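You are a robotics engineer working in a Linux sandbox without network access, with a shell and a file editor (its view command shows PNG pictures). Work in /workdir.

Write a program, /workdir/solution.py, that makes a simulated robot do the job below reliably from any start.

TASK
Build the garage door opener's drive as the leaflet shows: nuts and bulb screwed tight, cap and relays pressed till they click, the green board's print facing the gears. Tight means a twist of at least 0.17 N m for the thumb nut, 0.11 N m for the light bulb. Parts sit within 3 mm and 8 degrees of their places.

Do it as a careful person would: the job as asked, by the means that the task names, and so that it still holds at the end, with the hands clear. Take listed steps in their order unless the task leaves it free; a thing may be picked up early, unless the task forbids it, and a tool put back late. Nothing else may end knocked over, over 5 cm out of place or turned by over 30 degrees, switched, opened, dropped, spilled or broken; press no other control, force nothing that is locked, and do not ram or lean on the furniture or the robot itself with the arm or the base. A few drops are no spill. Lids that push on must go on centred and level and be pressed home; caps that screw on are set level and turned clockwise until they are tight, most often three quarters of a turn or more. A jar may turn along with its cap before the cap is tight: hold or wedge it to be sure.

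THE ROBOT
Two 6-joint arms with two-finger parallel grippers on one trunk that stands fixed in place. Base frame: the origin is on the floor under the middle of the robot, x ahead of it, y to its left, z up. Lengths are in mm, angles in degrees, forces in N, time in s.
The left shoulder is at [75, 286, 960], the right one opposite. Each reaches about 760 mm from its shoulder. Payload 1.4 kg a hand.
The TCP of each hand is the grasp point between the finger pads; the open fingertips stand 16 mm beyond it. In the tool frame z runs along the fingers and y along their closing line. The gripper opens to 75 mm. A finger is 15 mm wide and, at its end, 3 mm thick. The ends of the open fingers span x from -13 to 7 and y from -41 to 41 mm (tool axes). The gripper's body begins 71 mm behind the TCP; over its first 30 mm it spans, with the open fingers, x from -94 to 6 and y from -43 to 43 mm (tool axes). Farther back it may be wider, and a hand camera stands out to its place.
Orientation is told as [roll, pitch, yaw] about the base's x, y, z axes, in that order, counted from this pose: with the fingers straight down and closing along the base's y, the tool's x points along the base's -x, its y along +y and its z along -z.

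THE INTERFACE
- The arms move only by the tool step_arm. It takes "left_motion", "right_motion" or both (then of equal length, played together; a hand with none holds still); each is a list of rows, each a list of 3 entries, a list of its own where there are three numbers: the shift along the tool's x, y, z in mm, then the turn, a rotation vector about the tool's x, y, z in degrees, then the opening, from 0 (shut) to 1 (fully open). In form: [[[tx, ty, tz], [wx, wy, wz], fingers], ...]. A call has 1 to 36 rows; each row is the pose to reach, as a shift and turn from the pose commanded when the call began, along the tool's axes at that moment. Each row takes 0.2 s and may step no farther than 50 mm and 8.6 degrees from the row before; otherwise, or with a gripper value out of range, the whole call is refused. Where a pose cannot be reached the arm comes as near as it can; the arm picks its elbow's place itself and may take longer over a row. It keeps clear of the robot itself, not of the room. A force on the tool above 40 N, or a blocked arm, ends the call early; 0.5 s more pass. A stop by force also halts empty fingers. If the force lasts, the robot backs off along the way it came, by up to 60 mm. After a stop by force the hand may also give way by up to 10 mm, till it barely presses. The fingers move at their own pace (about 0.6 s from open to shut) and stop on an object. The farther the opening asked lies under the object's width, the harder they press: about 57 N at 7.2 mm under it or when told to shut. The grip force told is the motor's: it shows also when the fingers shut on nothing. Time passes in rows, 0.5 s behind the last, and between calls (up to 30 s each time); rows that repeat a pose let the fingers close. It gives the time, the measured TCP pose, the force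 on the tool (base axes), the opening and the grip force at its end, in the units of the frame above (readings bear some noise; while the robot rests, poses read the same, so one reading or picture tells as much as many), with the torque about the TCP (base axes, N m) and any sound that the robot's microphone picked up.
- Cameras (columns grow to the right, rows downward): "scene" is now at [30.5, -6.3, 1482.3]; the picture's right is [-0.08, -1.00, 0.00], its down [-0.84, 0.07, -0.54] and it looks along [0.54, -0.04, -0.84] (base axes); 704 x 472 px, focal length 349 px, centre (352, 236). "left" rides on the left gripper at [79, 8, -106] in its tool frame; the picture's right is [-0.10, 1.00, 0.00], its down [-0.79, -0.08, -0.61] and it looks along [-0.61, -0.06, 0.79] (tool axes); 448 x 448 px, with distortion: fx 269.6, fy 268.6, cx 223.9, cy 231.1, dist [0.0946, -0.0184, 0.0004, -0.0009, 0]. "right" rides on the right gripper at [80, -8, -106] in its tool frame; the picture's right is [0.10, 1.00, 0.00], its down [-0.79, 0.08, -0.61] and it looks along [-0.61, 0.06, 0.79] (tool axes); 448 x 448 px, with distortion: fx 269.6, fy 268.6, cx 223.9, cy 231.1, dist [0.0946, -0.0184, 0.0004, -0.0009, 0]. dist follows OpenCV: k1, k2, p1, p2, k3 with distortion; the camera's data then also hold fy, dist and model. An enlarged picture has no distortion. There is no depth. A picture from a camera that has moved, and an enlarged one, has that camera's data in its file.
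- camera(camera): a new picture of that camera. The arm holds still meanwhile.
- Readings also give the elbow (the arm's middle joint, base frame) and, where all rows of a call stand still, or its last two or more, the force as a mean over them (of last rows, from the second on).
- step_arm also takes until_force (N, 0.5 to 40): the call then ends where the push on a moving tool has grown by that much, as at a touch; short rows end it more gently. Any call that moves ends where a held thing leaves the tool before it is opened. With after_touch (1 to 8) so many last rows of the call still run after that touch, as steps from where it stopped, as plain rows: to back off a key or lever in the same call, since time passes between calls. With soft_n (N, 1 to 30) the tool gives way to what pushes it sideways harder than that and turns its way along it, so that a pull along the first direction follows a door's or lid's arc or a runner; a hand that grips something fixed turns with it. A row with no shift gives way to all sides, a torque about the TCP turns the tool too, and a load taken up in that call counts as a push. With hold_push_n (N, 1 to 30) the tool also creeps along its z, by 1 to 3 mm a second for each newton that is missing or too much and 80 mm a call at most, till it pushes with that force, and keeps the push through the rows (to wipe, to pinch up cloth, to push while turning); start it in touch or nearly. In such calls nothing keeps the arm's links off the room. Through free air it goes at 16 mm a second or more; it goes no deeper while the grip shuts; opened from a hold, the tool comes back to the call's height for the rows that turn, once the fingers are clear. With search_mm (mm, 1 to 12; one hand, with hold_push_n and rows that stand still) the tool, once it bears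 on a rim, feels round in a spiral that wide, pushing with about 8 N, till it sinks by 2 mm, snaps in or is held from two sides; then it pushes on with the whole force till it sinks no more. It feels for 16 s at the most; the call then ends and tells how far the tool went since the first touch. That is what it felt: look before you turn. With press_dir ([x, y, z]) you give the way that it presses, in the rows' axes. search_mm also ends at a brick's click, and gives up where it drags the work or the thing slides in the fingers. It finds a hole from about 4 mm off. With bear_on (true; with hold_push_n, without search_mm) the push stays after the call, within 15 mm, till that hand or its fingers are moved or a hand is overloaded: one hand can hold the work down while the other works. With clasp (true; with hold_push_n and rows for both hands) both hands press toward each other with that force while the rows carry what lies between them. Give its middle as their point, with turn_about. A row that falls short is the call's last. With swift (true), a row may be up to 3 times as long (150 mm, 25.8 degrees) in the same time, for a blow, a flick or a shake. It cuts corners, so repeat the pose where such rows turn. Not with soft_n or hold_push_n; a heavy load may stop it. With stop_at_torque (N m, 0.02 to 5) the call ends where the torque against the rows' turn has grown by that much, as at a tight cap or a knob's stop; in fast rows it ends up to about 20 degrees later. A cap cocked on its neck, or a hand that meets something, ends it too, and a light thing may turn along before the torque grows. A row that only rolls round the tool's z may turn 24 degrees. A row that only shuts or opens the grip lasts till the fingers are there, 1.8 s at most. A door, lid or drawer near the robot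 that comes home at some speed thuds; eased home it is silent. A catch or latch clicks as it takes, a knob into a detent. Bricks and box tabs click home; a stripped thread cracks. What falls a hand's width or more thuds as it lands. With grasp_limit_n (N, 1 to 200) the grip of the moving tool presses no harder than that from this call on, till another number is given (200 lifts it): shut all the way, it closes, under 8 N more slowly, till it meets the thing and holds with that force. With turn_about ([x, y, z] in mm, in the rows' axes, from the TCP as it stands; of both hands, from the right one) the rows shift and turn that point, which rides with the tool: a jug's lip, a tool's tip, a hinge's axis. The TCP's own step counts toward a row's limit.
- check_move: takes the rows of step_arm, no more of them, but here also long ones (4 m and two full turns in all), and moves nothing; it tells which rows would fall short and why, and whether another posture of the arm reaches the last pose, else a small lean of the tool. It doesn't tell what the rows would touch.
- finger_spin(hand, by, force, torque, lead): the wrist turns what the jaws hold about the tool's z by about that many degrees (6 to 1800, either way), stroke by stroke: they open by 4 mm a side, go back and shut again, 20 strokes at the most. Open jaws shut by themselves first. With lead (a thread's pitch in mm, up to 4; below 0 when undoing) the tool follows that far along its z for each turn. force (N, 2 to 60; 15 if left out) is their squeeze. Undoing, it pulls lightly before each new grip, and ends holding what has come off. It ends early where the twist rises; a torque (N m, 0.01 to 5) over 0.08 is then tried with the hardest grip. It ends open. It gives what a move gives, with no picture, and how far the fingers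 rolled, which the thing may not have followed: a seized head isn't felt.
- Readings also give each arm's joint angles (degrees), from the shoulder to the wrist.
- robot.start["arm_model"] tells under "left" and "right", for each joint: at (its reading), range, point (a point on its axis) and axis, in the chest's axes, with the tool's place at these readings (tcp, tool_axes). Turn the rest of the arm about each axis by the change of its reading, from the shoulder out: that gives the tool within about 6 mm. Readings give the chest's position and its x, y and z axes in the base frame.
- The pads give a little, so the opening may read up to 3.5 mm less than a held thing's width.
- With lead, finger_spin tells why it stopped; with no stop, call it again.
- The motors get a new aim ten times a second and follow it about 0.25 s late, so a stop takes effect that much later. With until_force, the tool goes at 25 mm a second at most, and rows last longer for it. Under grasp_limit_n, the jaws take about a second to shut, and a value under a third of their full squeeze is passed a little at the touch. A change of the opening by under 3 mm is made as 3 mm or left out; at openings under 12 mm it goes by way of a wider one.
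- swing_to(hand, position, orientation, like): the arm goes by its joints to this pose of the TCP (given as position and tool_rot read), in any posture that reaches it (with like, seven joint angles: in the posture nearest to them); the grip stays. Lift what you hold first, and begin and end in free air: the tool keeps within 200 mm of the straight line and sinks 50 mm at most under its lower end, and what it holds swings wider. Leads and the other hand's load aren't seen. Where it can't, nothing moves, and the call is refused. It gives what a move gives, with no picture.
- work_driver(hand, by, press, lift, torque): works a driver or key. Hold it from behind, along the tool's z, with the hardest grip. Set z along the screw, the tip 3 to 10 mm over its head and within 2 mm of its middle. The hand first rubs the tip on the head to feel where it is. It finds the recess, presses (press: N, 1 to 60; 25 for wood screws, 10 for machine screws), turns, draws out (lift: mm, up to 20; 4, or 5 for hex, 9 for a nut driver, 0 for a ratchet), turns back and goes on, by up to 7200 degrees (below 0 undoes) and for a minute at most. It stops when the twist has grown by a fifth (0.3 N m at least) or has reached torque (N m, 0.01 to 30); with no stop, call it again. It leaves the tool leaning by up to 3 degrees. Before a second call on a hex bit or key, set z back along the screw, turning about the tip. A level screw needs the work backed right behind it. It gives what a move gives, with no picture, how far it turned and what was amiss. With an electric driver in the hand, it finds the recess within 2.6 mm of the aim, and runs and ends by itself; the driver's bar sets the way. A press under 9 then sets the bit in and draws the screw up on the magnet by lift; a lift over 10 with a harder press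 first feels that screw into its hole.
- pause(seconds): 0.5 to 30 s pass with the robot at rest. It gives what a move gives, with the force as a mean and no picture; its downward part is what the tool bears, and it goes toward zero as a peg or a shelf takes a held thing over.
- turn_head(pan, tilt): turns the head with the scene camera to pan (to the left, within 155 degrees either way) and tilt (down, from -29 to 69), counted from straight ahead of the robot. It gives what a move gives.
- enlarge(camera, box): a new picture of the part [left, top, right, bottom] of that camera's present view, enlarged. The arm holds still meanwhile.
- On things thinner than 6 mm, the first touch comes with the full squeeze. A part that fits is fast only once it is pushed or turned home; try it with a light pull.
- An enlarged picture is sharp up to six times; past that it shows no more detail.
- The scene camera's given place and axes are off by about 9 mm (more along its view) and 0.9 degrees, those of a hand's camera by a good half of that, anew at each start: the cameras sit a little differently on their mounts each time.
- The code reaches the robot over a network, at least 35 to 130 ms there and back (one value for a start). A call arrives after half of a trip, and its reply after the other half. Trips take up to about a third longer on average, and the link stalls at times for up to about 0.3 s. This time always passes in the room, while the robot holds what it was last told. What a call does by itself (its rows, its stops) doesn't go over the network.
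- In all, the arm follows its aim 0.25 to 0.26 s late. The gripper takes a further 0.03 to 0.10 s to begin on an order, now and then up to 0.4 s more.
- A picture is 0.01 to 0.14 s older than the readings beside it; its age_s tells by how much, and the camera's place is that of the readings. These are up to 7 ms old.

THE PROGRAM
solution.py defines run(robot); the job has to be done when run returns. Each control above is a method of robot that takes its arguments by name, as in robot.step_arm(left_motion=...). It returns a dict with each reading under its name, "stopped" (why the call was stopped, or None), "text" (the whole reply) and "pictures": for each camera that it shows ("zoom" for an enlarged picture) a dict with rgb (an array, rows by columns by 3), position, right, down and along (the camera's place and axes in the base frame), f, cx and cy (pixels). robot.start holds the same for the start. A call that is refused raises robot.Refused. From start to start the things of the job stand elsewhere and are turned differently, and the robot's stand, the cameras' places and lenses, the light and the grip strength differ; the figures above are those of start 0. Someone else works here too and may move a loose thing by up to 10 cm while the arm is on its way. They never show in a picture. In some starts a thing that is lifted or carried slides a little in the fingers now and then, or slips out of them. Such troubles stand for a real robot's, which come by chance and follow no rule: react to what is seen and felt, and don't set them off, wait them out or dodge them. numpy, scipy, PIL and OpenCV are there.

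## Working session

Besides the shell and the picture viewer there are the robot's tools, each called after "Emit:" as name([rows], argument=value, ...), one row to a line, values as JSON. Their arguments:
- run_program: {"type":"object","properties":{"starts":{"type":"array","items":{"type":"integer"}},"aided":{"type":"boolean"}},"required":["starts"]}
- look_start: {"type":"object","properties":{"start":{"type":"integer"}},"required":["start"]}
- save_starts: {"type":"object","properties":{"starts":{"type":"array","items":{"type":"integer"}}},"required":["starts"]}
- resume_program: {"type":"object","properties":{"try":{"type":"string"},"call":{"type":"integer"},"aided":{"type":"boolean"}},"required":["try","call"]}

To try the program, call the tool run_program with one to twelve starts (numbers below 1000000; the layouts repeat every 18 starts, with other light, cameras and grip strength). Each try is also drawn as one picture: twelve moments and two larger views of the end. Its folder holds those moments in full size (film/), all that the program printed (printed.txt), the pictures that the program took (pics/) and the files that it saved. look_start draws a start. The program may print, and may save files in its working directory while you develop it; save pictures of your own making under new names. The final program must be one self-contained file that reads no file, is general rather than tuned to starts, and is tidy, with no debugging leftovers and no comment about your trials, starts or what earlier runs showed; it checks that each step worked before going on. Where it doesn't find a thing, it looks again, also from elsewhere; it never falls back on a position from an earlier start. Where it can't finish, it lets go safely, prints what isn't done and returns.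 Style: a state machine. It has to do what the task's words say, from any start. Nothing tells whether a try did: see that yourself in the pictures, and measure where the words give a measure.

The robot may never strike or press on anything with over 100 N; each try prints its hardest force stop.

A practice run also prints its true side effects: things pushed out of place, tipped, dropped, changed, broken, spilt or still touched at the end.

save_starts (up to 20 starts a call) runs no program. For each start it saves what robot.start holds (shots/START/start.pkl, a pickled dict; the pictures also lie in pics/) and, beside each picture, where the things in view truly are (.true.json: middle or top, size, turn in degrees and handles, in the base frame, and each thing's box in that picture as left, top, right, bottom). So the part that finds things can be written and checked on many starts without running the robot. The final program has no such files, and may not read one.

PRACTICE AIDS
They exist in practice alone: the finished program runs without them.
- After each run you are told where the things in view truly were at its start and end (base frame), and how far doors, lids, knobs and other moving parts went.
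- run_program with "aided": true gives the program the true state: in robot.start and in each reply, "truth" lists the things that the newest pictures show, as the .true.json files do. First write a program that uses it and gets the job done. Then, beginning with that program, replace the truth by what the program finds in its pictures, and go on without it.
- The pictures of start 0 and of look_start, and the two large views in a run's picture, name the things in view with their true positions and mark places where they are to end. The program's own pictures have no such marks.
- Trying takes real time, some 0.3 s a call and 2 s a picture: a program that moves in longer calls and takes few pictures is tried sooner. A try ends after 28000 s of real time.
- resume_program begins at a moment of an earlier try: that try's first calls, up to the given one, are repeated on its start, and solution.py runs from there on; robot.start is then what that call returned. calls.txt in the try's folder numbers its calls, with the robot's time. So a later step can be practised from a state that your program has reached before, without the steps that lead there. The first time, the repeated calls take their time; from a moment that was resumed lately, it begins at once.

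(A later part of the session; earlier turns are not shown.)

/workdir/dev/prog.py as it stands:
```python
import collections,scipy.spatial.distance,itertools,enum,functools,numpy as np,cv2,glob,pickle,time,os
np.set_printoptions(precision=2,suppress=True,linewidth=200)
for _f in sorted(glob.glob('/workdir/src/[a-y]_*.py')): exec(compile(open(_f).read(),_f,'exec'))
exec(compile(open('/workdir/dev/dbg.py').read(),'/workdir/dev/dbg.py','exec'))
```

```bash
cd /workdir; wc -l src/*.py dev/*.py; cat solution.py
```

```text
   138 src/a_geometry.py
   133 src/b_shape.py
   213 src/c_vision.py
   270 src/d_things.py
   115 src/e_arm.py
   253 src/f_world.py
   183 src/g_hand.py
   202 src/h_plan.py
   324 src/j_job.py
    29 dev/bundle.py
    60 dev/chas.py
    58 dev/dbg.py
    22 dev/ex.py
    35 dev/fake.py
    28 dev/kin0.py
    17 dev/load.py
    13 dev/mont.py
   100 dev/parts.py
    20 dev/plans.py
     4 dev/prog.py
    10 dev/t.py
  2227 total
import sys
sys.path.insert(0,'/workdir/dev')
from prog import *
def run(robot):
    job=Job(Counted(robot)); job.todo=list(STEPS)
    nxt=job.next
    job.next=lambda: State.FINISH if len(job.todo)<=len(STEPS)-4 else nxt()
    import prog; prog.save_state=lambda *a:None
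    job.run()
```

```bash
cd /workdir; cat runs/010_start3/log.txt | head -150
```

```text
SURVEY  t=0 call=0 cpu=0
   !!     capacitor [0.40 0.33 0.82 0.39 0.80 0.42 0.39 0.39]
CALIBRATE  t=2 call=27 cpu=27
   !! left fingers 0.83 [7.3 -0.4 3.2 0.2 0.5 0.0]
   #1 bearings l 0.80 978 [-12.1 6.9 -15.3 -0.5 0.6 2.4]
   #2 bearings l 0.77 1010 [-1.3 0.6 -1.3 -0.6 -0.3 -0.1]
   #3 bearings l 0.78 1057 [-3.1 -3.1 0.4 0.1 -0.0 -0.1]
   #4 bearings l 0.75 525 [0.5 0.1 -2.4 0.0 0.2 -0.5]
   !! right fingers 0.91 [3.0 -3.9 -3.8 0.2 -0.1 -0.3]
   #5 bearings r 0.81 992 [-13.3 2.3 -17.3 -0.5 0.7 -1.4]
   #6 bearings r 0.72 975 [-2.0 1.3 0.8 0.1 -0.4 0.1]
   #7 bearings r 0.81 1021 [-0.7 -1.6 -1.1 -0.2 0.3 0.1]
   #8 bearings r 0.81 755 [-0.6 -0.5 -1.8 -0.3 -0.1 0.2]
NEXT  t=71 call=49 cpu=28
LOCATE lower bushing t=71 call=49 cpu=29
APPROACH lower bushing t=71 call=49 cpu=30
   #9 sight l 0.63 177 [-5.1 0.7 -2.2] turn 2.40
   #10 sight l 0.61 182 [0.12 -0.13 -0.01] turn 0.40
GRASP lower bushing t=80 call=54 cpu=31
   closed 24.60 26.00 [0.8 1.1 -1.6 0.2 -0.2 0.4]
INSPECT lower bushing t=88 call=59 cpu=31
   #11 sight l 0.55 162 [1.3 0.3 0.7] turn 0.90
   seat cost 6.17 0.00 held [4.9 -0.0 24.3] [-0.33 -0.00 -0.94]
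CARRY lower bushing t=88 call=60 cpu=31
   #12 bearings l 0.73 860 [0.33 0.68 -0.68 -0.20 0.16 0.22]
   #13 sight l 0.59 162 [0.27 -0.12 -0.20] turn 0.80
INSERT lower bushing t=92 call=63 cpu=32
   #14 bearings l 0.71 730 [0.51 0.91 0.12 -0.03 -0.04 0.06]
   aligned [1.6 1.0 4.1]
   lowered [0.6 -0.3 -6.5]
   down [2.2 0.9 5.0]
   down 3 [1.1 0.4 4.9]
   down 6 [0.5 0.1 4.3]
RELEASE lower bushing t=103 call=72 cpu=32
VERIFY lower bushing t=107 call=75 cpu=32
   #15 bearings l 0.71 823 [-0.8 -1.3 -0.7 0.0 0.0 -0.1]
   #16 sight l 0.67 131 [0.39 -0.01 0.08] turn 1.70
   verify 0.67 [0.00 0.15 0.09] 1.65
NEXT lower bushing t=108 call=78 cpu=32
LOCATE shaft t=108 call=78 cpu=33
APPROACH shaft t=108 call=78 cpu=33
   #17 sight l 0.72 198 [-4.5 1.9 2.9] turn 1.70
   #18 sight l 0.69 194 [-0.6 -3.4 -1.2] turn 0.60
GRASP shaft t=117 call=83 cpu=35
   closed 11.00 11.50 [0.5 -1.6 -0.9 0.2 -0.2 -0.1]
INSPECT shaft t=124 call=88 cpu=35
   #19 sight l 0.54 187 [0.8 0.7 2.4] turn 2.20
   #20 sight l 0.64 195 [0.5 0.7 -2.0] turn 0.60
   seat cost 0.72 0.00 held [39.0 0.6 80.0] [-0.50 -0.00 -0.87]
CARRY shaft t=124 call=90 cpu=35
   #21 bearings l 0.80 905 [0.8 2.3 0.6 0.1 -0.1 0.2]
   #22 sight l 0.49 187 [0.3 -0.5 3.3] turn 4.30
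   #23 sight l 0.51 186 [0.3 -0.6 3.3] turn 4.20
INSPECT shaft t=129 call=94 cpu=36
   #24 sight l 0.50 186 [-0.35 0.75 0.54] turn 0.80
   #25 sight l 0.51 187 [0.22 -0.32 -0.19] turn 0.30
   seat cost 0.55 0.00 held [33.5 0.3 79.5] [-0.44 0.00 -0.90]
CARRY shaft t=129 call=96 cpu=36
   #26 bearings l 0.80 896 [0.08 -0.15 -0.00 -0.14 -0.10 0.08]
   #27 sight l 0.49 184 [-0.7 1.4 1.1] turn 1.40
   #28 sight l 0.53 183 [-1.2 2.2 1.7] turn 2.30
INSPECT shaft t=132 call=100 cpu=36
   #29 sight l 0.52 183 [-0.32 0.64 0.46] turn 0.50
   #30 sight l 0.53 183 [0.29 -0.51 -0.42] turn 0.50
   seat cost 0.48 0.00 held [33.2 0.1 78.2] [-0.41 0.01 -0.91]
CARRY shaft t=132 call=102 cpu=37
   #31 bearings l 0.78 903 [-0.08 0.24 -0.04 0.05 0.04 0.13]
   #32 sight l 0.49 183 [0.41 -0.49 -0.42] turn 0.60
   #33 sight l 0.54 192 [-0.4 0.2 4.9] turn 14.80
INSPECT shaft t=135 call=106 cpu=37
   #34 sight l 0.53 184 [-0.38 0.50 0.14] turn 2.60
   #35 sight l 0.54 185 [-0.41 0.52 0.18] turn 2.70
   seat cost 1.08 0.00 held [41.7 0.7 67.5] [-0.59 -0.01 -0.81]
CARRY shaft t=135 call=108 cpu=37
   #36 bearings l 0.77 894 [-1.5 -2.0 -0.7 0.2 0.2 -0.4]
   #37 sight l 0.48 187 [0.40 -0.75 -0.92] turn 1.60
   #38 sight l 0.53 185 [1.5 -2.9 -6.3] turn 13.80
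INSPECT shaft t=138 call=112 cpu=38
   #39 sight l 0.49 183 [-0.08 0.13 0.09] turn 0.10
   #40 sight l 0.51 186 [0.17 -0.35 -0.22] turn 0.40
   seat cost 0.44 0.00 held [31.9 -0.1 81.0] [-0.39 0.01 -0.92]
CARRY shaft t=138 call=114 cpu=38
   #41 bearings l 0.75 947 [0.45 0.99 0.61 -0.12 -0.10 0.05]
   #42 sight l 0.55 183 [-1.2 0.6 1.3] turn 1.80
   #43 sight l 0.60 191 [-3.0 1.9 9.0] turn 15.30
INSPECT shaft t=142 call=118 cpu=38
   #44 sight l 0.59 179 [-0.11 0.09 0.02] turn 0.90
   seat cost 1.14 0.00 held [43.1 0.6 64.7] [-0.61 -0.00 -0.79]
CARRY shaft t=142 call=119 cpu=38
   #45 bearings l 0.78 878 [-1.1 -1.6 -0.6 0.2 0.1 -0.2]
   #46 sight l 0.48 182 [-0.42 0.83 0.76] turn 0.90
   #47 sight l 0.51 186 [2.5 -4.7 -7.8] turn 14.70
INSPECT shaft t=145 call=123 cpu=39
   #48 sight l 0.49 182 [-0.25 0.45 0.24] turn 0.40
   #49 sight l 0.51 186 [-0.04 0.06 -0.04] turn 0.10
   seat cost 0.49 0.00 held [32.0 -0.2 80.7] [-0.39 0.01 -0.92]
CARRY shaft t=145 call=125 cpu=39
   #50 bearings l 0.75 954 [0.2 1.1 -0.5 -0.1 -0.0 0.1]
   #51 sight l 0.55 181 [-0.44 0.07 0.65] turn 1.00
   #52 sight l 0.63 202 [3.1 -2.4 1.4] turn 18.40
INSPECT shaft t=148 call=129 cpu=39
   #53 sight l 0.61 186 [-1.0 0.7 0.6] turn 4.50
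   seat cost 1.10 0.00 held [39.7 0.5 73.6] [-0.60 -0.01 -0.80]
CARRY shaft t=148 call=130 cpu=39
   #54 bearings l 0.74 896 [-1.4 -1.7 -1.1 0.2 0.0 -0.1]
   #55 sight l 0.58 184 [-2.5 3.0 2.5] turn 1.30
INSPECT shaft t=151 call=133 cpu=40
   #56 sight l 0.56 175 [1.0 -1.2 -0.4] turn 4.10
   seat cost 1.28 0.00 held [42.4 0.7 68.9] [-0.64 -0.01 -0.77]
CARRY shaft t=151 call=134 cpu=40
   #57 bearings l 0.75 902 [0.23 -0.05 0.79 -0.00 0.03 -0.17]
   #58 sight l 0.51 173 [0.89 -0.87 -0.95] turn 1.00
   #59 sight l 0.56 192 [-2.0 2.2 1.7] turn 0.90
INSPECT shaft t=153 call=138 cpu=40
   #60 sight l 0.56 192 [-0.01 0.03 0.00] turn 0.00
   seat cost 1.22 0.00 held [43.0 0.6 66.2] [-0.62 -0.00 -0.78]
CARRY shaft t=153 call=139 cpu=40
   #61 bearings l 0.77 879 [0.24 -0.30 0.77 -0.04 -0.09 0.02]
   #62 sight l 0.53 186 [-1.4 2.9 2.0] turn 0.30
   #63 sight l 0.55 190 [-0.9 1.9 1.3] turn 0.40
INSERT shaft t=156 call=143 cpu=41
   #64 bearings l 0.77 852 [1.5 2.7 0.2 0.1 -0.0 0.3]
   aligned [5.7 -2.9 5.2]
   lowered [7.6 -2.1 -4.8]
   down [8.9 -5.5 9.5]
   down 3 [8.5 -3.8 9.6]
   down 6 [8.1 -3.5 8.7]
RELEASE shaft t=168 call=152 cpu=41
VERIFY shaft t=172 call=155 cpu=41
   #65 bearings l 0.74 870 [-0.8 -1.4 -0.9 0.0 0.2 -0.2]
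   #66 sight l 0.36 164 [-6.1 1.4 -7.3] turn 5.20
   verify 0.36 [-5.8 -7.6 -7.1] 5.24
NEXT shaft t=173 call=158 cpu=41
LOCATE limit gear t=173 call=158 cpu=42
APPROACH limit gear t=173 call=158 cpu=43
   #67 sight l 0.59 188 [-1.6 2.2 0.6] turn 1.30
   #68 sight l 0.56 182 [-0.36 -0.40 -0.57] turn 0.30
GRASP limit gear t=184 call=163 cpu=46
   closed 15.40 16.60 [1.7 0.6 -0.5 0.3 -0.6 -0.1]
INSPECT limit gear t=193 call=167 cpu=46
   #69 sight l 0.53 138 [-0.13 -0.13 -0.17] turn 2.00
   #70 sight l 0.54 137 [-0.07 -0.14 -0.22] turn 1.70
   seat cost 0.59 0.00 held [1.4 -0.2 31.3] [0.02 0.01 -1.00]
CARRY limit gear t=193 call=169 cpu=46
   #71 bearings l 0.68 998 [0.9 -0.9 1.2 -0.0 -0.2 0.2]
   #72 sight l 0.55 137 [0.04 -0.00 0.04] turn 0.20
   #73 sight l 0.55 137 [0.04 0.01 0.04] turn 0.10
INSERT limit gear t=200 call=173 cpu=47
   #74 bearings l 0.64 973 [-1.2 -0.2 -1.5 0.1 0.3 -0.2]
   aligned [-0.6 -0.0 1.4]
```

```bash
cd /workdir; cat src/a_geometry.py src/b_shape.py src/c_vision.py
```

```text
# ---------------------------------------------------------------------------------------------
# Geometry: poses are 4 x 4 matrices, lengths are in mm and angles in degrees
# ---------------------------------------------------------------------------------------------
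EX, EY, EZ = np.eye(3)
DEG = np.pi / 180
FINGERS_DOWN = np.diag([-1.0, 1.0, -1.0])


def norm(v):
    return np.linalg.norm(v, axis=-1)


def unit(v):
    v = np.asarray(v, float)
    return v / np.maximum(norm(v), 1e-9)[..., None]


def cross(a, b):
    a, b = np.asarray(a, float), np.asarray(b, float)
    return a[..., [1, 2, 0]] * b[..., [2, 0, 1]] - a[..., [2, 0, 1]] * b[..., [1, 2, 0]]


def rot(vector):
    """The rotation matrix of a rotation vector."""
    return cv2.Rodrigues(np.asarray(vector, float) * DEG)[0]


def rotvec(R):
    """The rotation vectors of rotation matrices."""
    skew = (R[..., [2, 0, 1], [1, 2, 0]] - R[..., [1, 2, 0], [2, 0, 1]]) / 2
    cosine = (R[..., 0, 0] + R[..., 1, 1] + R[..., 2, 2] - 1) / 2
    return unit(skew) * np.arctan2(norm(skew), cosine)[..., None] / DEG


def turns(axis, degrees):
    """Rotation matrices about the x, y or z axis (0, 1, 2), for any array of angles."""
    degrees = np.asarray(degrees, float)
    R = np.zeros(degrees.shape + (3, 3))
    a, b = (axis + 1) % 3, (axis + 2) % 3
    R[..., axis, axis] = 1
    R[..., a, a] = R[..., b, b] = np.cos(degrees * DEG)
    R[..., b, a] = np.sin(degrees * DEG)
    R[..., a, b] = -R[..., b, a]
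    return R


def pose(R=np.eye(3), at=(0, 0, 0)):
    T = np.zeros(np.broadcast_shapes(R.shape[:-2], np.shape(at)[:-1]) + (4, 4))
    T[..., :3, :3], T[..., :3, 3], T[..., 3, 3] = R, at, 1
    return T


def inv(T):
    back = np.swapaxes(T[..., :3, :3], -1, -2)
    return pose(back, -(back @ T[..., :3, 3:])[..., 0])


def apply(T, points):
    """Points moved by one pose, or by each of an array of poses."""
    offset = T[:3, 3] if T.ndim == 2 else T[..., None, :3, 3]
    return np.asarray(points, float) @ np.swapaxes(T[..., :3, :3], -1, -2) + offset


def shifted(T, by):
    return pose(T[..., :3, :3], T[..., :3, 3] + by)


def turned(T, vector, about):
    """T turned about a point; the vector and the point are in T's parent frame."""
    R = rot(vector)
    return pose(R, about - R @ about) @ T


def nudged(T, step):
    """T shifted by step[:3] and turned about its own origin by step[3:], in its parent's axes."""
    return pose(rot(step[3:]) @ T[:3, :3], T[:3, 3] + step[:3])


def difference(A, B):
    """The step that nudges B to A."""
    return np.concatenate([A[..., :3, 3] - B[..., :3, 3], rotvec(A @ inv(B))], -1)


def angle(a, b):
    return np.arccos(np.clip(unit(a) @ unit(b), -1, 1)) / DEG


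def arc(a, b):
    """The shortest rotation vector that takes direction a to direction b."""
    axis = cross(a, b)
    if norm(axis) < 1e-6:
        axis = cross(a, EX if abs(unit(a)[0]) < 0.9 else EY)
    return unit(axis) * angle(a, b)


def heading(v):
    return np.arctan2(v[..., 1], v[..., 0]) / DEG


def level(bearing):
    """The horizontal unit vector of a heading."""
    return np.array([np.cos(bearing * DEG), np.sin(bearing * DEG), 0.0])


def wrap(degrees, period=360):
    return (degrees + period / 2) % period - period / 2


def aim(bearing, lean, roll=0.0):
    """Tool axes: fingers down with the camera behind, leant toward the bearing, then sideways."""
    return turns(2, bearing) @ turns(1, -np.asarray(lean)) @ turns(0, roll) @ FINGERS_DOWN


def from_rpy(rpy):
    return aim(rpy[2], -rpy[1], rpy[0])


def to_rpy(R):
    R = R @ FINGERS_DOWN
    return [heading(R[2, [2, 1]]), -np.arcsin(R[2, 0]) / DEG, heading(R[:, 0])]


def spread(shift, turn):
    """The information matrix of a pose known to so many mm and degrees."""
    return np.diag(1 / np.r_[np.broadcast_to(shift, 3), np.broadcast_to(turn, 3)] ** 2)


def recentred(information, arm):
    """An information matrix for nudges about a point that lies at arm from the present one."""
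    lever = np.eye(6)
    lever[:3, 3:] = cross(arm, np.eye(3)).T * DEG
    return lever.T @ information @ lever


def in_axes(information, R):
    """An information matrix given along the axes R, restated in their parent's axes."""
    both = np.kron(np.eye(2), R[:3, :3])
    return both @ information @ both.T
# ---------------------------------------------------------------------------------------------
# Shapes: the edges that a camera can see of a thing, and the solids that hide or block others
# ---------------------------------------------------------------------------------------------
class Shape:
    def __init__(self, spacing=1.2):
        self.spacing = spacing
        self.edges = np.zeros((0, 7))     # point, tangent, weight
        self.flanks = np.zeros((0, 10))   # point on axis, axis, radius, slope, side, weight
        self.tubes = np.zeros((0, 10))    # foot, axis, length, outer and inner radius, radius with teeth
        self.boxes = np.zeros((0, 6))     # lowest and highest corner

    def path(self, points, weight=1.0, closed=False):
        points = np.array(points, float)
        for a, b in zip(points, np.roll(points, -1, 0) if closed else points[1:]):
            n = max(1, round(np.linalg.norm(b - a) / self.spacing))
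            along = a + np.outer((np.arange(n) + 0.5) / n, b - a)
            self.edges = np.r_[self.edges, np.c_[along, np.tile(np.r_[unit(b - a), weight], (n, 1))]]
        return self

    def ring(self, centre, radius, axis=EZ, weight=1.0):
        n = max(14, round(2 * np.pi * radius / self.spacing))
        u = unit(cross(axis, EY))
        phi = np.arange(n)[:, None] * 2 * np.pi / n
        out = np.cos(phi) * u + np.sin(phi) * cross(axis, u)
        self.edges = np.r_[self.edges, np.c_[centre + radius * out, cross(axis, out), np.full(n, weight)]]
        return self

    def lathe(self, profile, at=(0, 0, 0), axis=EZ, bore=0.0):
        """A turned body. The profile lists (radius, height, weight of the edge there), upward."""
        at = np.array(at, float)
        for r, h, weight in profile:
            self.ring(at + h * axis, r, axis, weight)
        for (r0, h0, _), (r1, h1, _) in zip(profile, profile[1:]):
            if h1 <= h0:
                continue
            n = max(1, round((h1 - h0) / self.spacing))
            for t in (np.arange(n) + 0.5) / n:
                row = np.r_[at + (h0 + t * (h1 - h0)) * axis, axis, r0 + t * (r1 - r0), (r1 - r0) / (h1 - h0)]
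                self.flanks = np.r_[self.flanks, [np.r_[row, 1, 1], np.r_[row, -1, 1]]]
            self.tube(at + h0 * axis, h1 - h0, min(r0, r1), bore, axis, max(r0, r1))
        return self

    def tube(self, foot, length, outer, inner=0.0, axis=EZ, widest=0.0):
        self.tubes = np.r_[self.tubes, [np.r_[foot, axis, length, outer, inner, max(outer, widest)]]]
        return self

    def teeth(self, count, root, tip, height, bore):
        corners = [r * level(360 * (k + d) / count) for k in range(count)
                   for r, d in ((root, -0.37), (tip, -0.13), (tip, 0.13), (root, 0.37))]
        fine, self.spacing = self.spacing, min(3.0, 60 / count)
        for z in (0, height):
            self.path(np.array(corners) + z * EZ, 0.5, closed=True)
        self.spacing = 4.5
        for corner in corners[1::4] + corners[2::4]:
            self.path([corner, corner + height * EZ], 0.5)
        self.spacing = fine
        return self.tube((0, 0, 0), height, root, bore, widest=tip)

    def box(self, low, high, weight=1.0):
        self.boxes = np.r_[self.boxes, [np.r_[low, high]]]
        if weight:
            corners = [(low[0], low[1]), (high[0], low[1]), (high[0], high[1]), (low[0], high[1])]
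            for z in (low[2], high[2]):
                self.path([(*c, z) for c in corners], weight, closed=True)
            for c in corners:
                self.path([(*c, low[2]), (*c, high[2])], weight)
        return self

    def outline(self, eye):
        """Points, tangents and weights of all edges for an eye at this place, hidden or not."""
        centre, axis, (radius, slope, side, weight) = self.flanks[:, :3], self.flanks[:, 3:6], self.flanks[:, 6:].T
        up = np.sum((eye - centre) * axis, 1)
        out = eye - centre - up[:, None] * axis
        cosine = (radius + slope * up) / np.maximum(np.linalg.norm(out, axis=1), 1e-6)
        out = unit(out)
        out = cosine[:, None] * out + (side * np.sqrt(np.maximum(1 - cosine ** 2, 0)))[:, None] * cross(axis, out)
        flank = np.c_[centre + radius[:, None] * out, unit(axis + slope[:, None] * out), weight * (abs(cosine) < 1)]
        return np.r_[self.edges, flank]

    def hulls(self):
        """For each solid, points whose convex hull it is."""
        phi = np.arange(14)[:, None] * 2 * np.pi / 14
        for row in self.tubes:
            u = unit(cross(row[3:6], EY))
            rim = row[:3] + (row[7] + row[9]) / 2 * (np.cos(phi) * u + np.sin(phi) * cross(row[3:6], u))
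            yield np.r_[rim, rim + row[6] * row[3:6]]
        for row in self.boxes:
            yield np.array(list(itertools.product(*row.reshape(2, 3).T)))

    def hides(self, points, eye, grow=-0.12):
        """Which points the solids, grown by so much, hide from the eye."""
        ray = (points - eye).astype(np.float32)
        end = (1 - 0.3 / np.linalg.norm(ray, axis=1))[:, None]
        hidden = np.zeros(len(points), bool)
        with np.errstate(divide='ignore', invalid='ignore'):
            if len(self.boxes):
                near, far = 0, end
                for k in range(3):
                    a = (self.boxes[:, k] - grow - eye[k]).astype(np.float32) / ray[:, k, None]
                    b = (self.boxes[:, k + 3] + grow - eye[k]).astype(np.float32) / ray[:, k, None]
                    near, far = np.maximum(near, np.minimum(a, b)), np.minimum(far, np.maximum(a, b))
                hidden |= (near < far).any(1)
            if len(self.tubes):
                axis, (length, outer, inner) = self.tubes[:, 3:6], self.tubes[:, 6:9].T
                start = eye - self.tubes[:, :3]
                height, climb = np.sum(start * axis, 1), ray @ axis.T
                start = start - height[:, None] * axis
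                a, b = (-grow - height) / climb, (length + grow - height) / climb
                square = np.sum(ray ** 2, 1)[:, None] - climb ** 2
                middle = -(ray @ start.T) / square
                miss = np.sum(start ** 2, 1) - middle ** 2 * square
                half = np.sqrt(((outer + grow) ** 2 - miss) / square)
                near = np.maximum(np.maximum(np.minimum(a, b), middle - half), 0)
                far = np.minimum(np.minimum(np.maximum(a, b), middle + half), end)
                half = np.sqrt((np.where(inner > 0, inner - grow, 0) ** 2 - miss) / square)
                hidden |= ((near < far) & ~((near > middle - half) & (far < middle + half))).any(1)
        return hidden

    def distance(self, points):
        """How far each point is from the nearest solid; bores count as filled."""
        best = np.full(len(points), 1e3)
        if len(self.boxes):
            out = np.maximum(self.boxes[:, :3] - points[:, None], points[:, None] - self.boxes[:, 3:])
            best = np.min(np.linalg.norm(np.maximum(out, 0), axis=2) + np.minimum(out.max(2), 0), 1)
        if len(self.tubes):
            axis, length, outer = self.tubes[:, 3:6], self.tubes[:, 6], self.tubes[:, 9]
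            off = points[:, None] - self.tubes[:, :3]
            height = np.sum(off * axis, 2)
            side = np.sqrt(np.maximum(np.sum(off ** 2, 2) - height ** 2, 0)) - outer
            over = np.maximum(-height, height - length)
            gap = np.hypot(np.maximum(side, 0), np.maximum(over, 0)) + np.minimum(np.maximum(side, over), 0)
            best = np.minimum(best, gap.min(1))
        return best
# ---------------------------------------------------------------------------------------------
# Vision: shapes are matched to the edges in pictures
# ---------------------------------------------------------------------------------------------
CHANNELS = np.array([[0.33, 0.34, 0.33], [0.7, -0.7, 0], [0.3, 0.3, -0.6]], np.float32)


class View:
    """A picture without distortion, the camera's pose T, and what may stand in the way."""

    def __init__(self, picture, steady=True):
        self.rgb, self.steady = np.asarray(picture['rgb']), steady
        self.f, self.centre = picture['f'], np.array([picture['cx'], picture['cy']]) - 0.5
        along = unit(picture['along'])
        right = unit(cross(picture['down'], along))
        self.T = pose(np.c_[right, cross(along, right), along], picture['position'])
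        self.soft = cv2.GaussianBlur(cv2.transform(self.rgb.astype(np.float32), CHANNELS), (0, 0), 0.7)
        self.free = np.ones(self.rgb.shape[:2], np.uint8)
        self.fields = {}

    def project(self, points):
        local = (points - self.T[:3, 3]) @ self.T[:3, :3]
        return local[..., :2] / np.maximum(local[..., 2:], 1) * self.f + self.centre

    def ray(self, uv):
        uv = (np.asarray(uv, float) - self.centre) / self.f
        return unit(np.concatenate([uv, np.ones_like(uv[..., :1])], -1) @ self.T[:3, :3].T)

    def on_level(self, uv, z):
        ray = self.ray(uv)
        return self.T[:3, 3] + ray * ((z - self.T[2, 3]) / np.minimum(ray[..., 2:], -0.05))

    def shows(self, uv, border=3):
        inside = np.all((uv > border) & (uv < np.array(self.free.shape[::-1]) - 1 - border), 1)
        inside[inside] = self.free[uv[inside, 1].astype(int), uv[inside, 0].astype(int)] > 0
        return inside

    def scale(self, point):
        """Pixels for each millimetre at that point."""
        return self.f / max((point - self.T[:3, 3]) @ self.T[:3, 2], 20)

    def silhouette(self, shape, X, grow=0):
        mask = np.zeros_like(self.free)
        for points in shape.hulls():
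            corners = np.rint(self.project(apply(X, points)).clip(-9999, 9999)).astype(np.int32)
            cv2.fillConvexPoly(mask, cv2.convexHull(corners), 1)
        return cv2.dilate(mask, np.ones((2 * grow + 1, 2 * grow + 1), np.uint8))

    def tones(self):
        """Logarithms of red over green, of green over blue, and of the brightness."""
        r, g, b = np.moveaxis(np.log(cv2.GaussianBlur(self.rgb.astype(np.float32), (0, 0), 0.8) + 8), 2, 0)
        return np.dstack([r - g, g - b, (r + g + b) / 3])

    def colours(self, wood):
        """Masks of the parts' colours, judged against the hue of the bench's wood."""
        tones = self.tones()
        a, b, light = np.moveaxis(tones - np.r_[wood, np.percentile(tones[..., 2], 70)].astype(np.float32), 2, 0)
        yellow = (b - 1.8 * a > 0.33) & (a > -0.25) & (b > 0.05)
        red, green, blue = a - b > 0.55, (a < -0.3) & (b > -0.15), b < -0.55
        grey = (b < -0.14) & ~(red | green | blue)
        return dict(yellow=yellow, red=red, green=green, blue=blue, light=grey & (light > -0.65),
                    dark=grey & (light < -0.6), orange=(a + b > 0.3 - 0.25 * light) & (b > 0.12) & ~yellow)

    def edge_field(self, blur):
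        """Edge directions as doubled angles, so that parallel edges add up and crossing ones cancel."""
        if blur not in self.fields:
            gx, gy = (cv2.Sobel(self.soft, cv2.CV_32F, *order, scale=1 / 8) for order in ((1, 0), (0, 1)))
            xx, yy, xy = (gx * gx).sum(2), (gy * gy).sum(2), (gx * gy).sum(2)
            faint = (0.035 * (self.soft[..., 0] + 40)) ** 2
            field = np.dstack([xx - yy, 2 * xy]) * (self.free / (xx + yy + faint))[..., None]
            self.fields[blur] = cv2.GaussianBlur(field, (0, 0), blur) * np.float32(np.sqrt(1 + blur ** 2 / 1.5))
        return self.fields[blur]

    def edges_across(self, uv, normal, reach):
        """The offsets and strengths of the four best edges along each normal."""
        steps = np.arange(-reach - 2, reach + 3, dtype=np.float32)
        strip = 0
        for side in (-1.3, 0, 1.3):
            x = uv[:, :1] + steps * normal[:, :1] + side * normal[:, 1:]
            y = uv[:, 1:] + steps * normal[:, 1:] - side * normal[:, :1]
            strip = strip + cv2.remap(self.soft, x.astype(np.float32), y.astype(np.float32), cv2.INTER_LINEAR,
                                      borderMode=cv2.BORDER_REPLICATE) / 3
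        slope = np.sqrt(np.sum((strip[:, 2:] - strip[:, :-2]) ** 2, 2)) / 2
        before, here, after = slope[:, :-2], slope[:, 1:-1], slope[:, 2:]
        offset = steps[2:-2] + 0.5 * (after - before) / np.maximum(2 * here - before - after, 1e-6)
        faint = 0.03 * (strip[:, 2:-2, 0] + 40)
        strength = np.where((here > before) & (here >= after), here ** 2 / (here ** 2 + faint ** 2), 0)
        best = np.argsort(-strength * (1 + here / 500), 1)[:, :4]
        return np.clip(np.take_along_axis(offset, best, 1), -99, 99), np.take_along_axis(strength, best, 1)


def seen_edges(shape, X, view, others=(), most=900):
    """Which samples of the shape's outline the view shows, with their pixels, normals and weights."""
    eye = apply(inv(X), view.T[:3, 3])
    rows = shape.outline(eye)
    points = apply(X, rows[:, :3])
    uv = view.project(points)
    keep = np.flatnonzero(view.shows(uv) & (rows[:, 6] > 0) & ((points - view.T[:3, 3]) @ view.T[:3, 2] > 20))
    if len(keep) > 2 * most:
        keep = keep[(np.arange(2 * most) * 0.6180339 % 1 * len(keep)).astype(int)]
    keep = keep[~shape.hides(rows[keep, :3], eye)]
    for other, T in others:
        back = inv(T)
        keep = keep[~other.hides(apply(back, points[keep]), apply(back, view.T[:3, 3]), 0.3)]
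    tangent = unit(view.project(points[keep] + 0.1 * rows[keep, 3:6] @ X[:3, :3].T) - uv[keep])
    return keep, uv[keep], tangent[:, ::-1] * (1, -1), rows[keep, 6]


def best_shift(view, uv, normal, weight, reach, blur=2.0):
    """The shift in pixels that lays these edge samples best on the picture's edges, and its score."""
    if len(uv) < 10:
        return np.zeros(2), 0.0
    low = np.floor(uv.min(0)).astype(int)
    at = np.rint(uv).astype(int) - low
    stencil = np.zeros((at[:, 1].max() + 1, at[:, 0].max() + 1, 2), np.float32)
    np.add.at(stencil, (at[:, 1], at[:, 0]), weight[:, None] * np.c_[
        normal[:, 0] ** 2 - normal[:, 1] ** 2, 2 * normal[:, 0] * normal[:, 1]])
    field = cv2.copyMakeBorder(view.edge_field(blur), *[reach] * 4, cv2.BORDER_CONSTANT)
    field = field[low[1]:low[1] + stencil.shape[0] + 2 * reach, low[0]:low[0] + stencil.shape[1] + 2 * reach]
    scores = cv2.matchTemplate(field, stencil, cv2.TM_CCORR) / weight.sum()
    _, score, _, where = cv2.minMaxLoc(scores)
    return np.array(where, float) - reach, score


class Match:
    """A fitted pose X, the share of the outline that was found, and the fit's information matrix."""

    def __init__(self, X, score=0.0, count=0, information=np.zeros((6, 6))):
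        self.X, self.score, self.count, self.information = X, score, count, information


def pick_edges(offsets, strengths, moved, width):
    """Each sample's miss to its likeliest edge, and how far that edge is to be trusted."""
    miss = offsets - moved[:, None]
    likely = strengths * np.exp(-0.5 * (miss / width) ** 2)
    best = np.argmax(likely, 1)[:, None]
    return np.take_along_axis(miss, best, 1)[:, 0], np.take_along_axis(likely, best, 1)[:, 0]


def fit(shape, X, views, prior, stiffness, reaches=(10, 5, 3), others=()):
    """Refines the pose X of a shape in one or more views, held toward a prior pose."""
    match = Match(X)
    for reach in reaches:
        slopes, offsets, strengths, weights = [], [], [], []
        for view in views:
            keep, uv, normal, weight = seen_edges(shape, X, view, others)
            if len(keep) < 6:
                continue
            points = apply(X, shape.outline(apply(inv(X), view.T[:3, 3]))[keep, :3])
            local = (points - view.T[:3, 3]) @ view.T[:3, :3]
            pull = np.c_[normal, -np.sum(normal * local[:, :2], 1) / local[:, 2]] * (view.f / local[:, 2:])
            pull = pull @ view.T[:3, :3].T
            slopes.append(np.c_[pull, cross(points - X[:3, 3], pull) * DEG])
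            found = view.edges_across(uv, normal, reach)
            offsets.append(found[0]), strengths.append(found[1]), weights.append(weight)
        if not slopes:
            return match
        J, offsets, strengths, weights = map(np.concatenate, (slopes, offsets, strengths, weights))
        share = min(1.0, 60 * len(slopes) / weights.sum())
        step, back = np.zeros(6), difference(prior, X)
        for width in np.array([0.6, 0.5, 0.4, 0.3, 0.25, 0.25]) * reach:
            miss, trust = pick_edges(offsets, strengths, J @ step, width)
            w = trust * weights * share / (0.6 * width) ** 2
            information = J.T @ (J * w[:, None])
            step += np.linalg.solve(information + stiffness, J.T @ (w * miss) + stiffness @ (back - step))
        X = nudged(X, step)
        trust = pick_edges(offsets, strengths, J @ step, 1.2)[1]
        match = Match(X, trust @ weights / weights.sum(), weights.sum(), information)
    return match


def roughly(shape, poses, view, reach, others=(), turning=False):
    """Scores and poses, the best first, after moving each by up to reach pixels onto the picture's edges.
    They slide along the bench in the scene camera, and else shift or turn across the line of sight."""
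    tried = []
    for X in poses:
        _, uv, normal, weight = seen_edges(shape, X, view, others, 900 if len(poses) < 6 else 250)
        shift, score = best_shift(view, uv, normal, weight, int(reach))
        if score > 0:
            ends = uv.mean(0) + [0 * shift, shift]
            if view.steady:
                X = shifted(X, np.subtract(*view.on_level(ends[::-1], X[2, 3])))
            elif turning:
                X = turned(X, arc(*view.ray(ends)), view.T[:3, 3])
            else:
                X = shifted(X, view.T[:3, :2] @ shift / view.scale(X[:3, 3]))
            tried.append((score, X))
    return sorted(tried, key=lambda entry: -entry[0])


def search(shape, poses, view, stiffness, reach, others=(), best=3, turning=False, reaches=(10, 7, 5, 3)):
    """Fits, the best first, of a shape that lies in about one of these poses."""
    matches = [fit(shape, X, [view], X, stiffness, reaches, others)
               for _, X in roughly(shape, poses, view, reach, others, turning)[:best]]
    return sorted(matches, key=lambda match: -match.score) or [Match(poses[0])]


def polished(shape, match, view, stiffness, shifts, others=()):
    """The best of the fits that start from a match and from these shifts of it."""
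    starts = [shifted(match.X, shift) for shift in shifts]
    return max([match] + [fit(shape, X, [view], X, stiffness, (5, 4, 3), others) for X in starts], key=lambda m: m.score)


def peaks(mask, size, count):
    """The pixels around which most of a mask lies, for things of about this size."""
    density = cv2.GaussianBlur(mask.astype(np.float32), (0, 0), size / 3)
    found = []
    for _ in range(count):
        _, most, _, where = cv2.minMaxLoc(density)
        if most < 0.12:
            break
        found.append((most, np.array(where, float)))
        cv2.circle(density, where, int(size), 0, -1)
    return found
```

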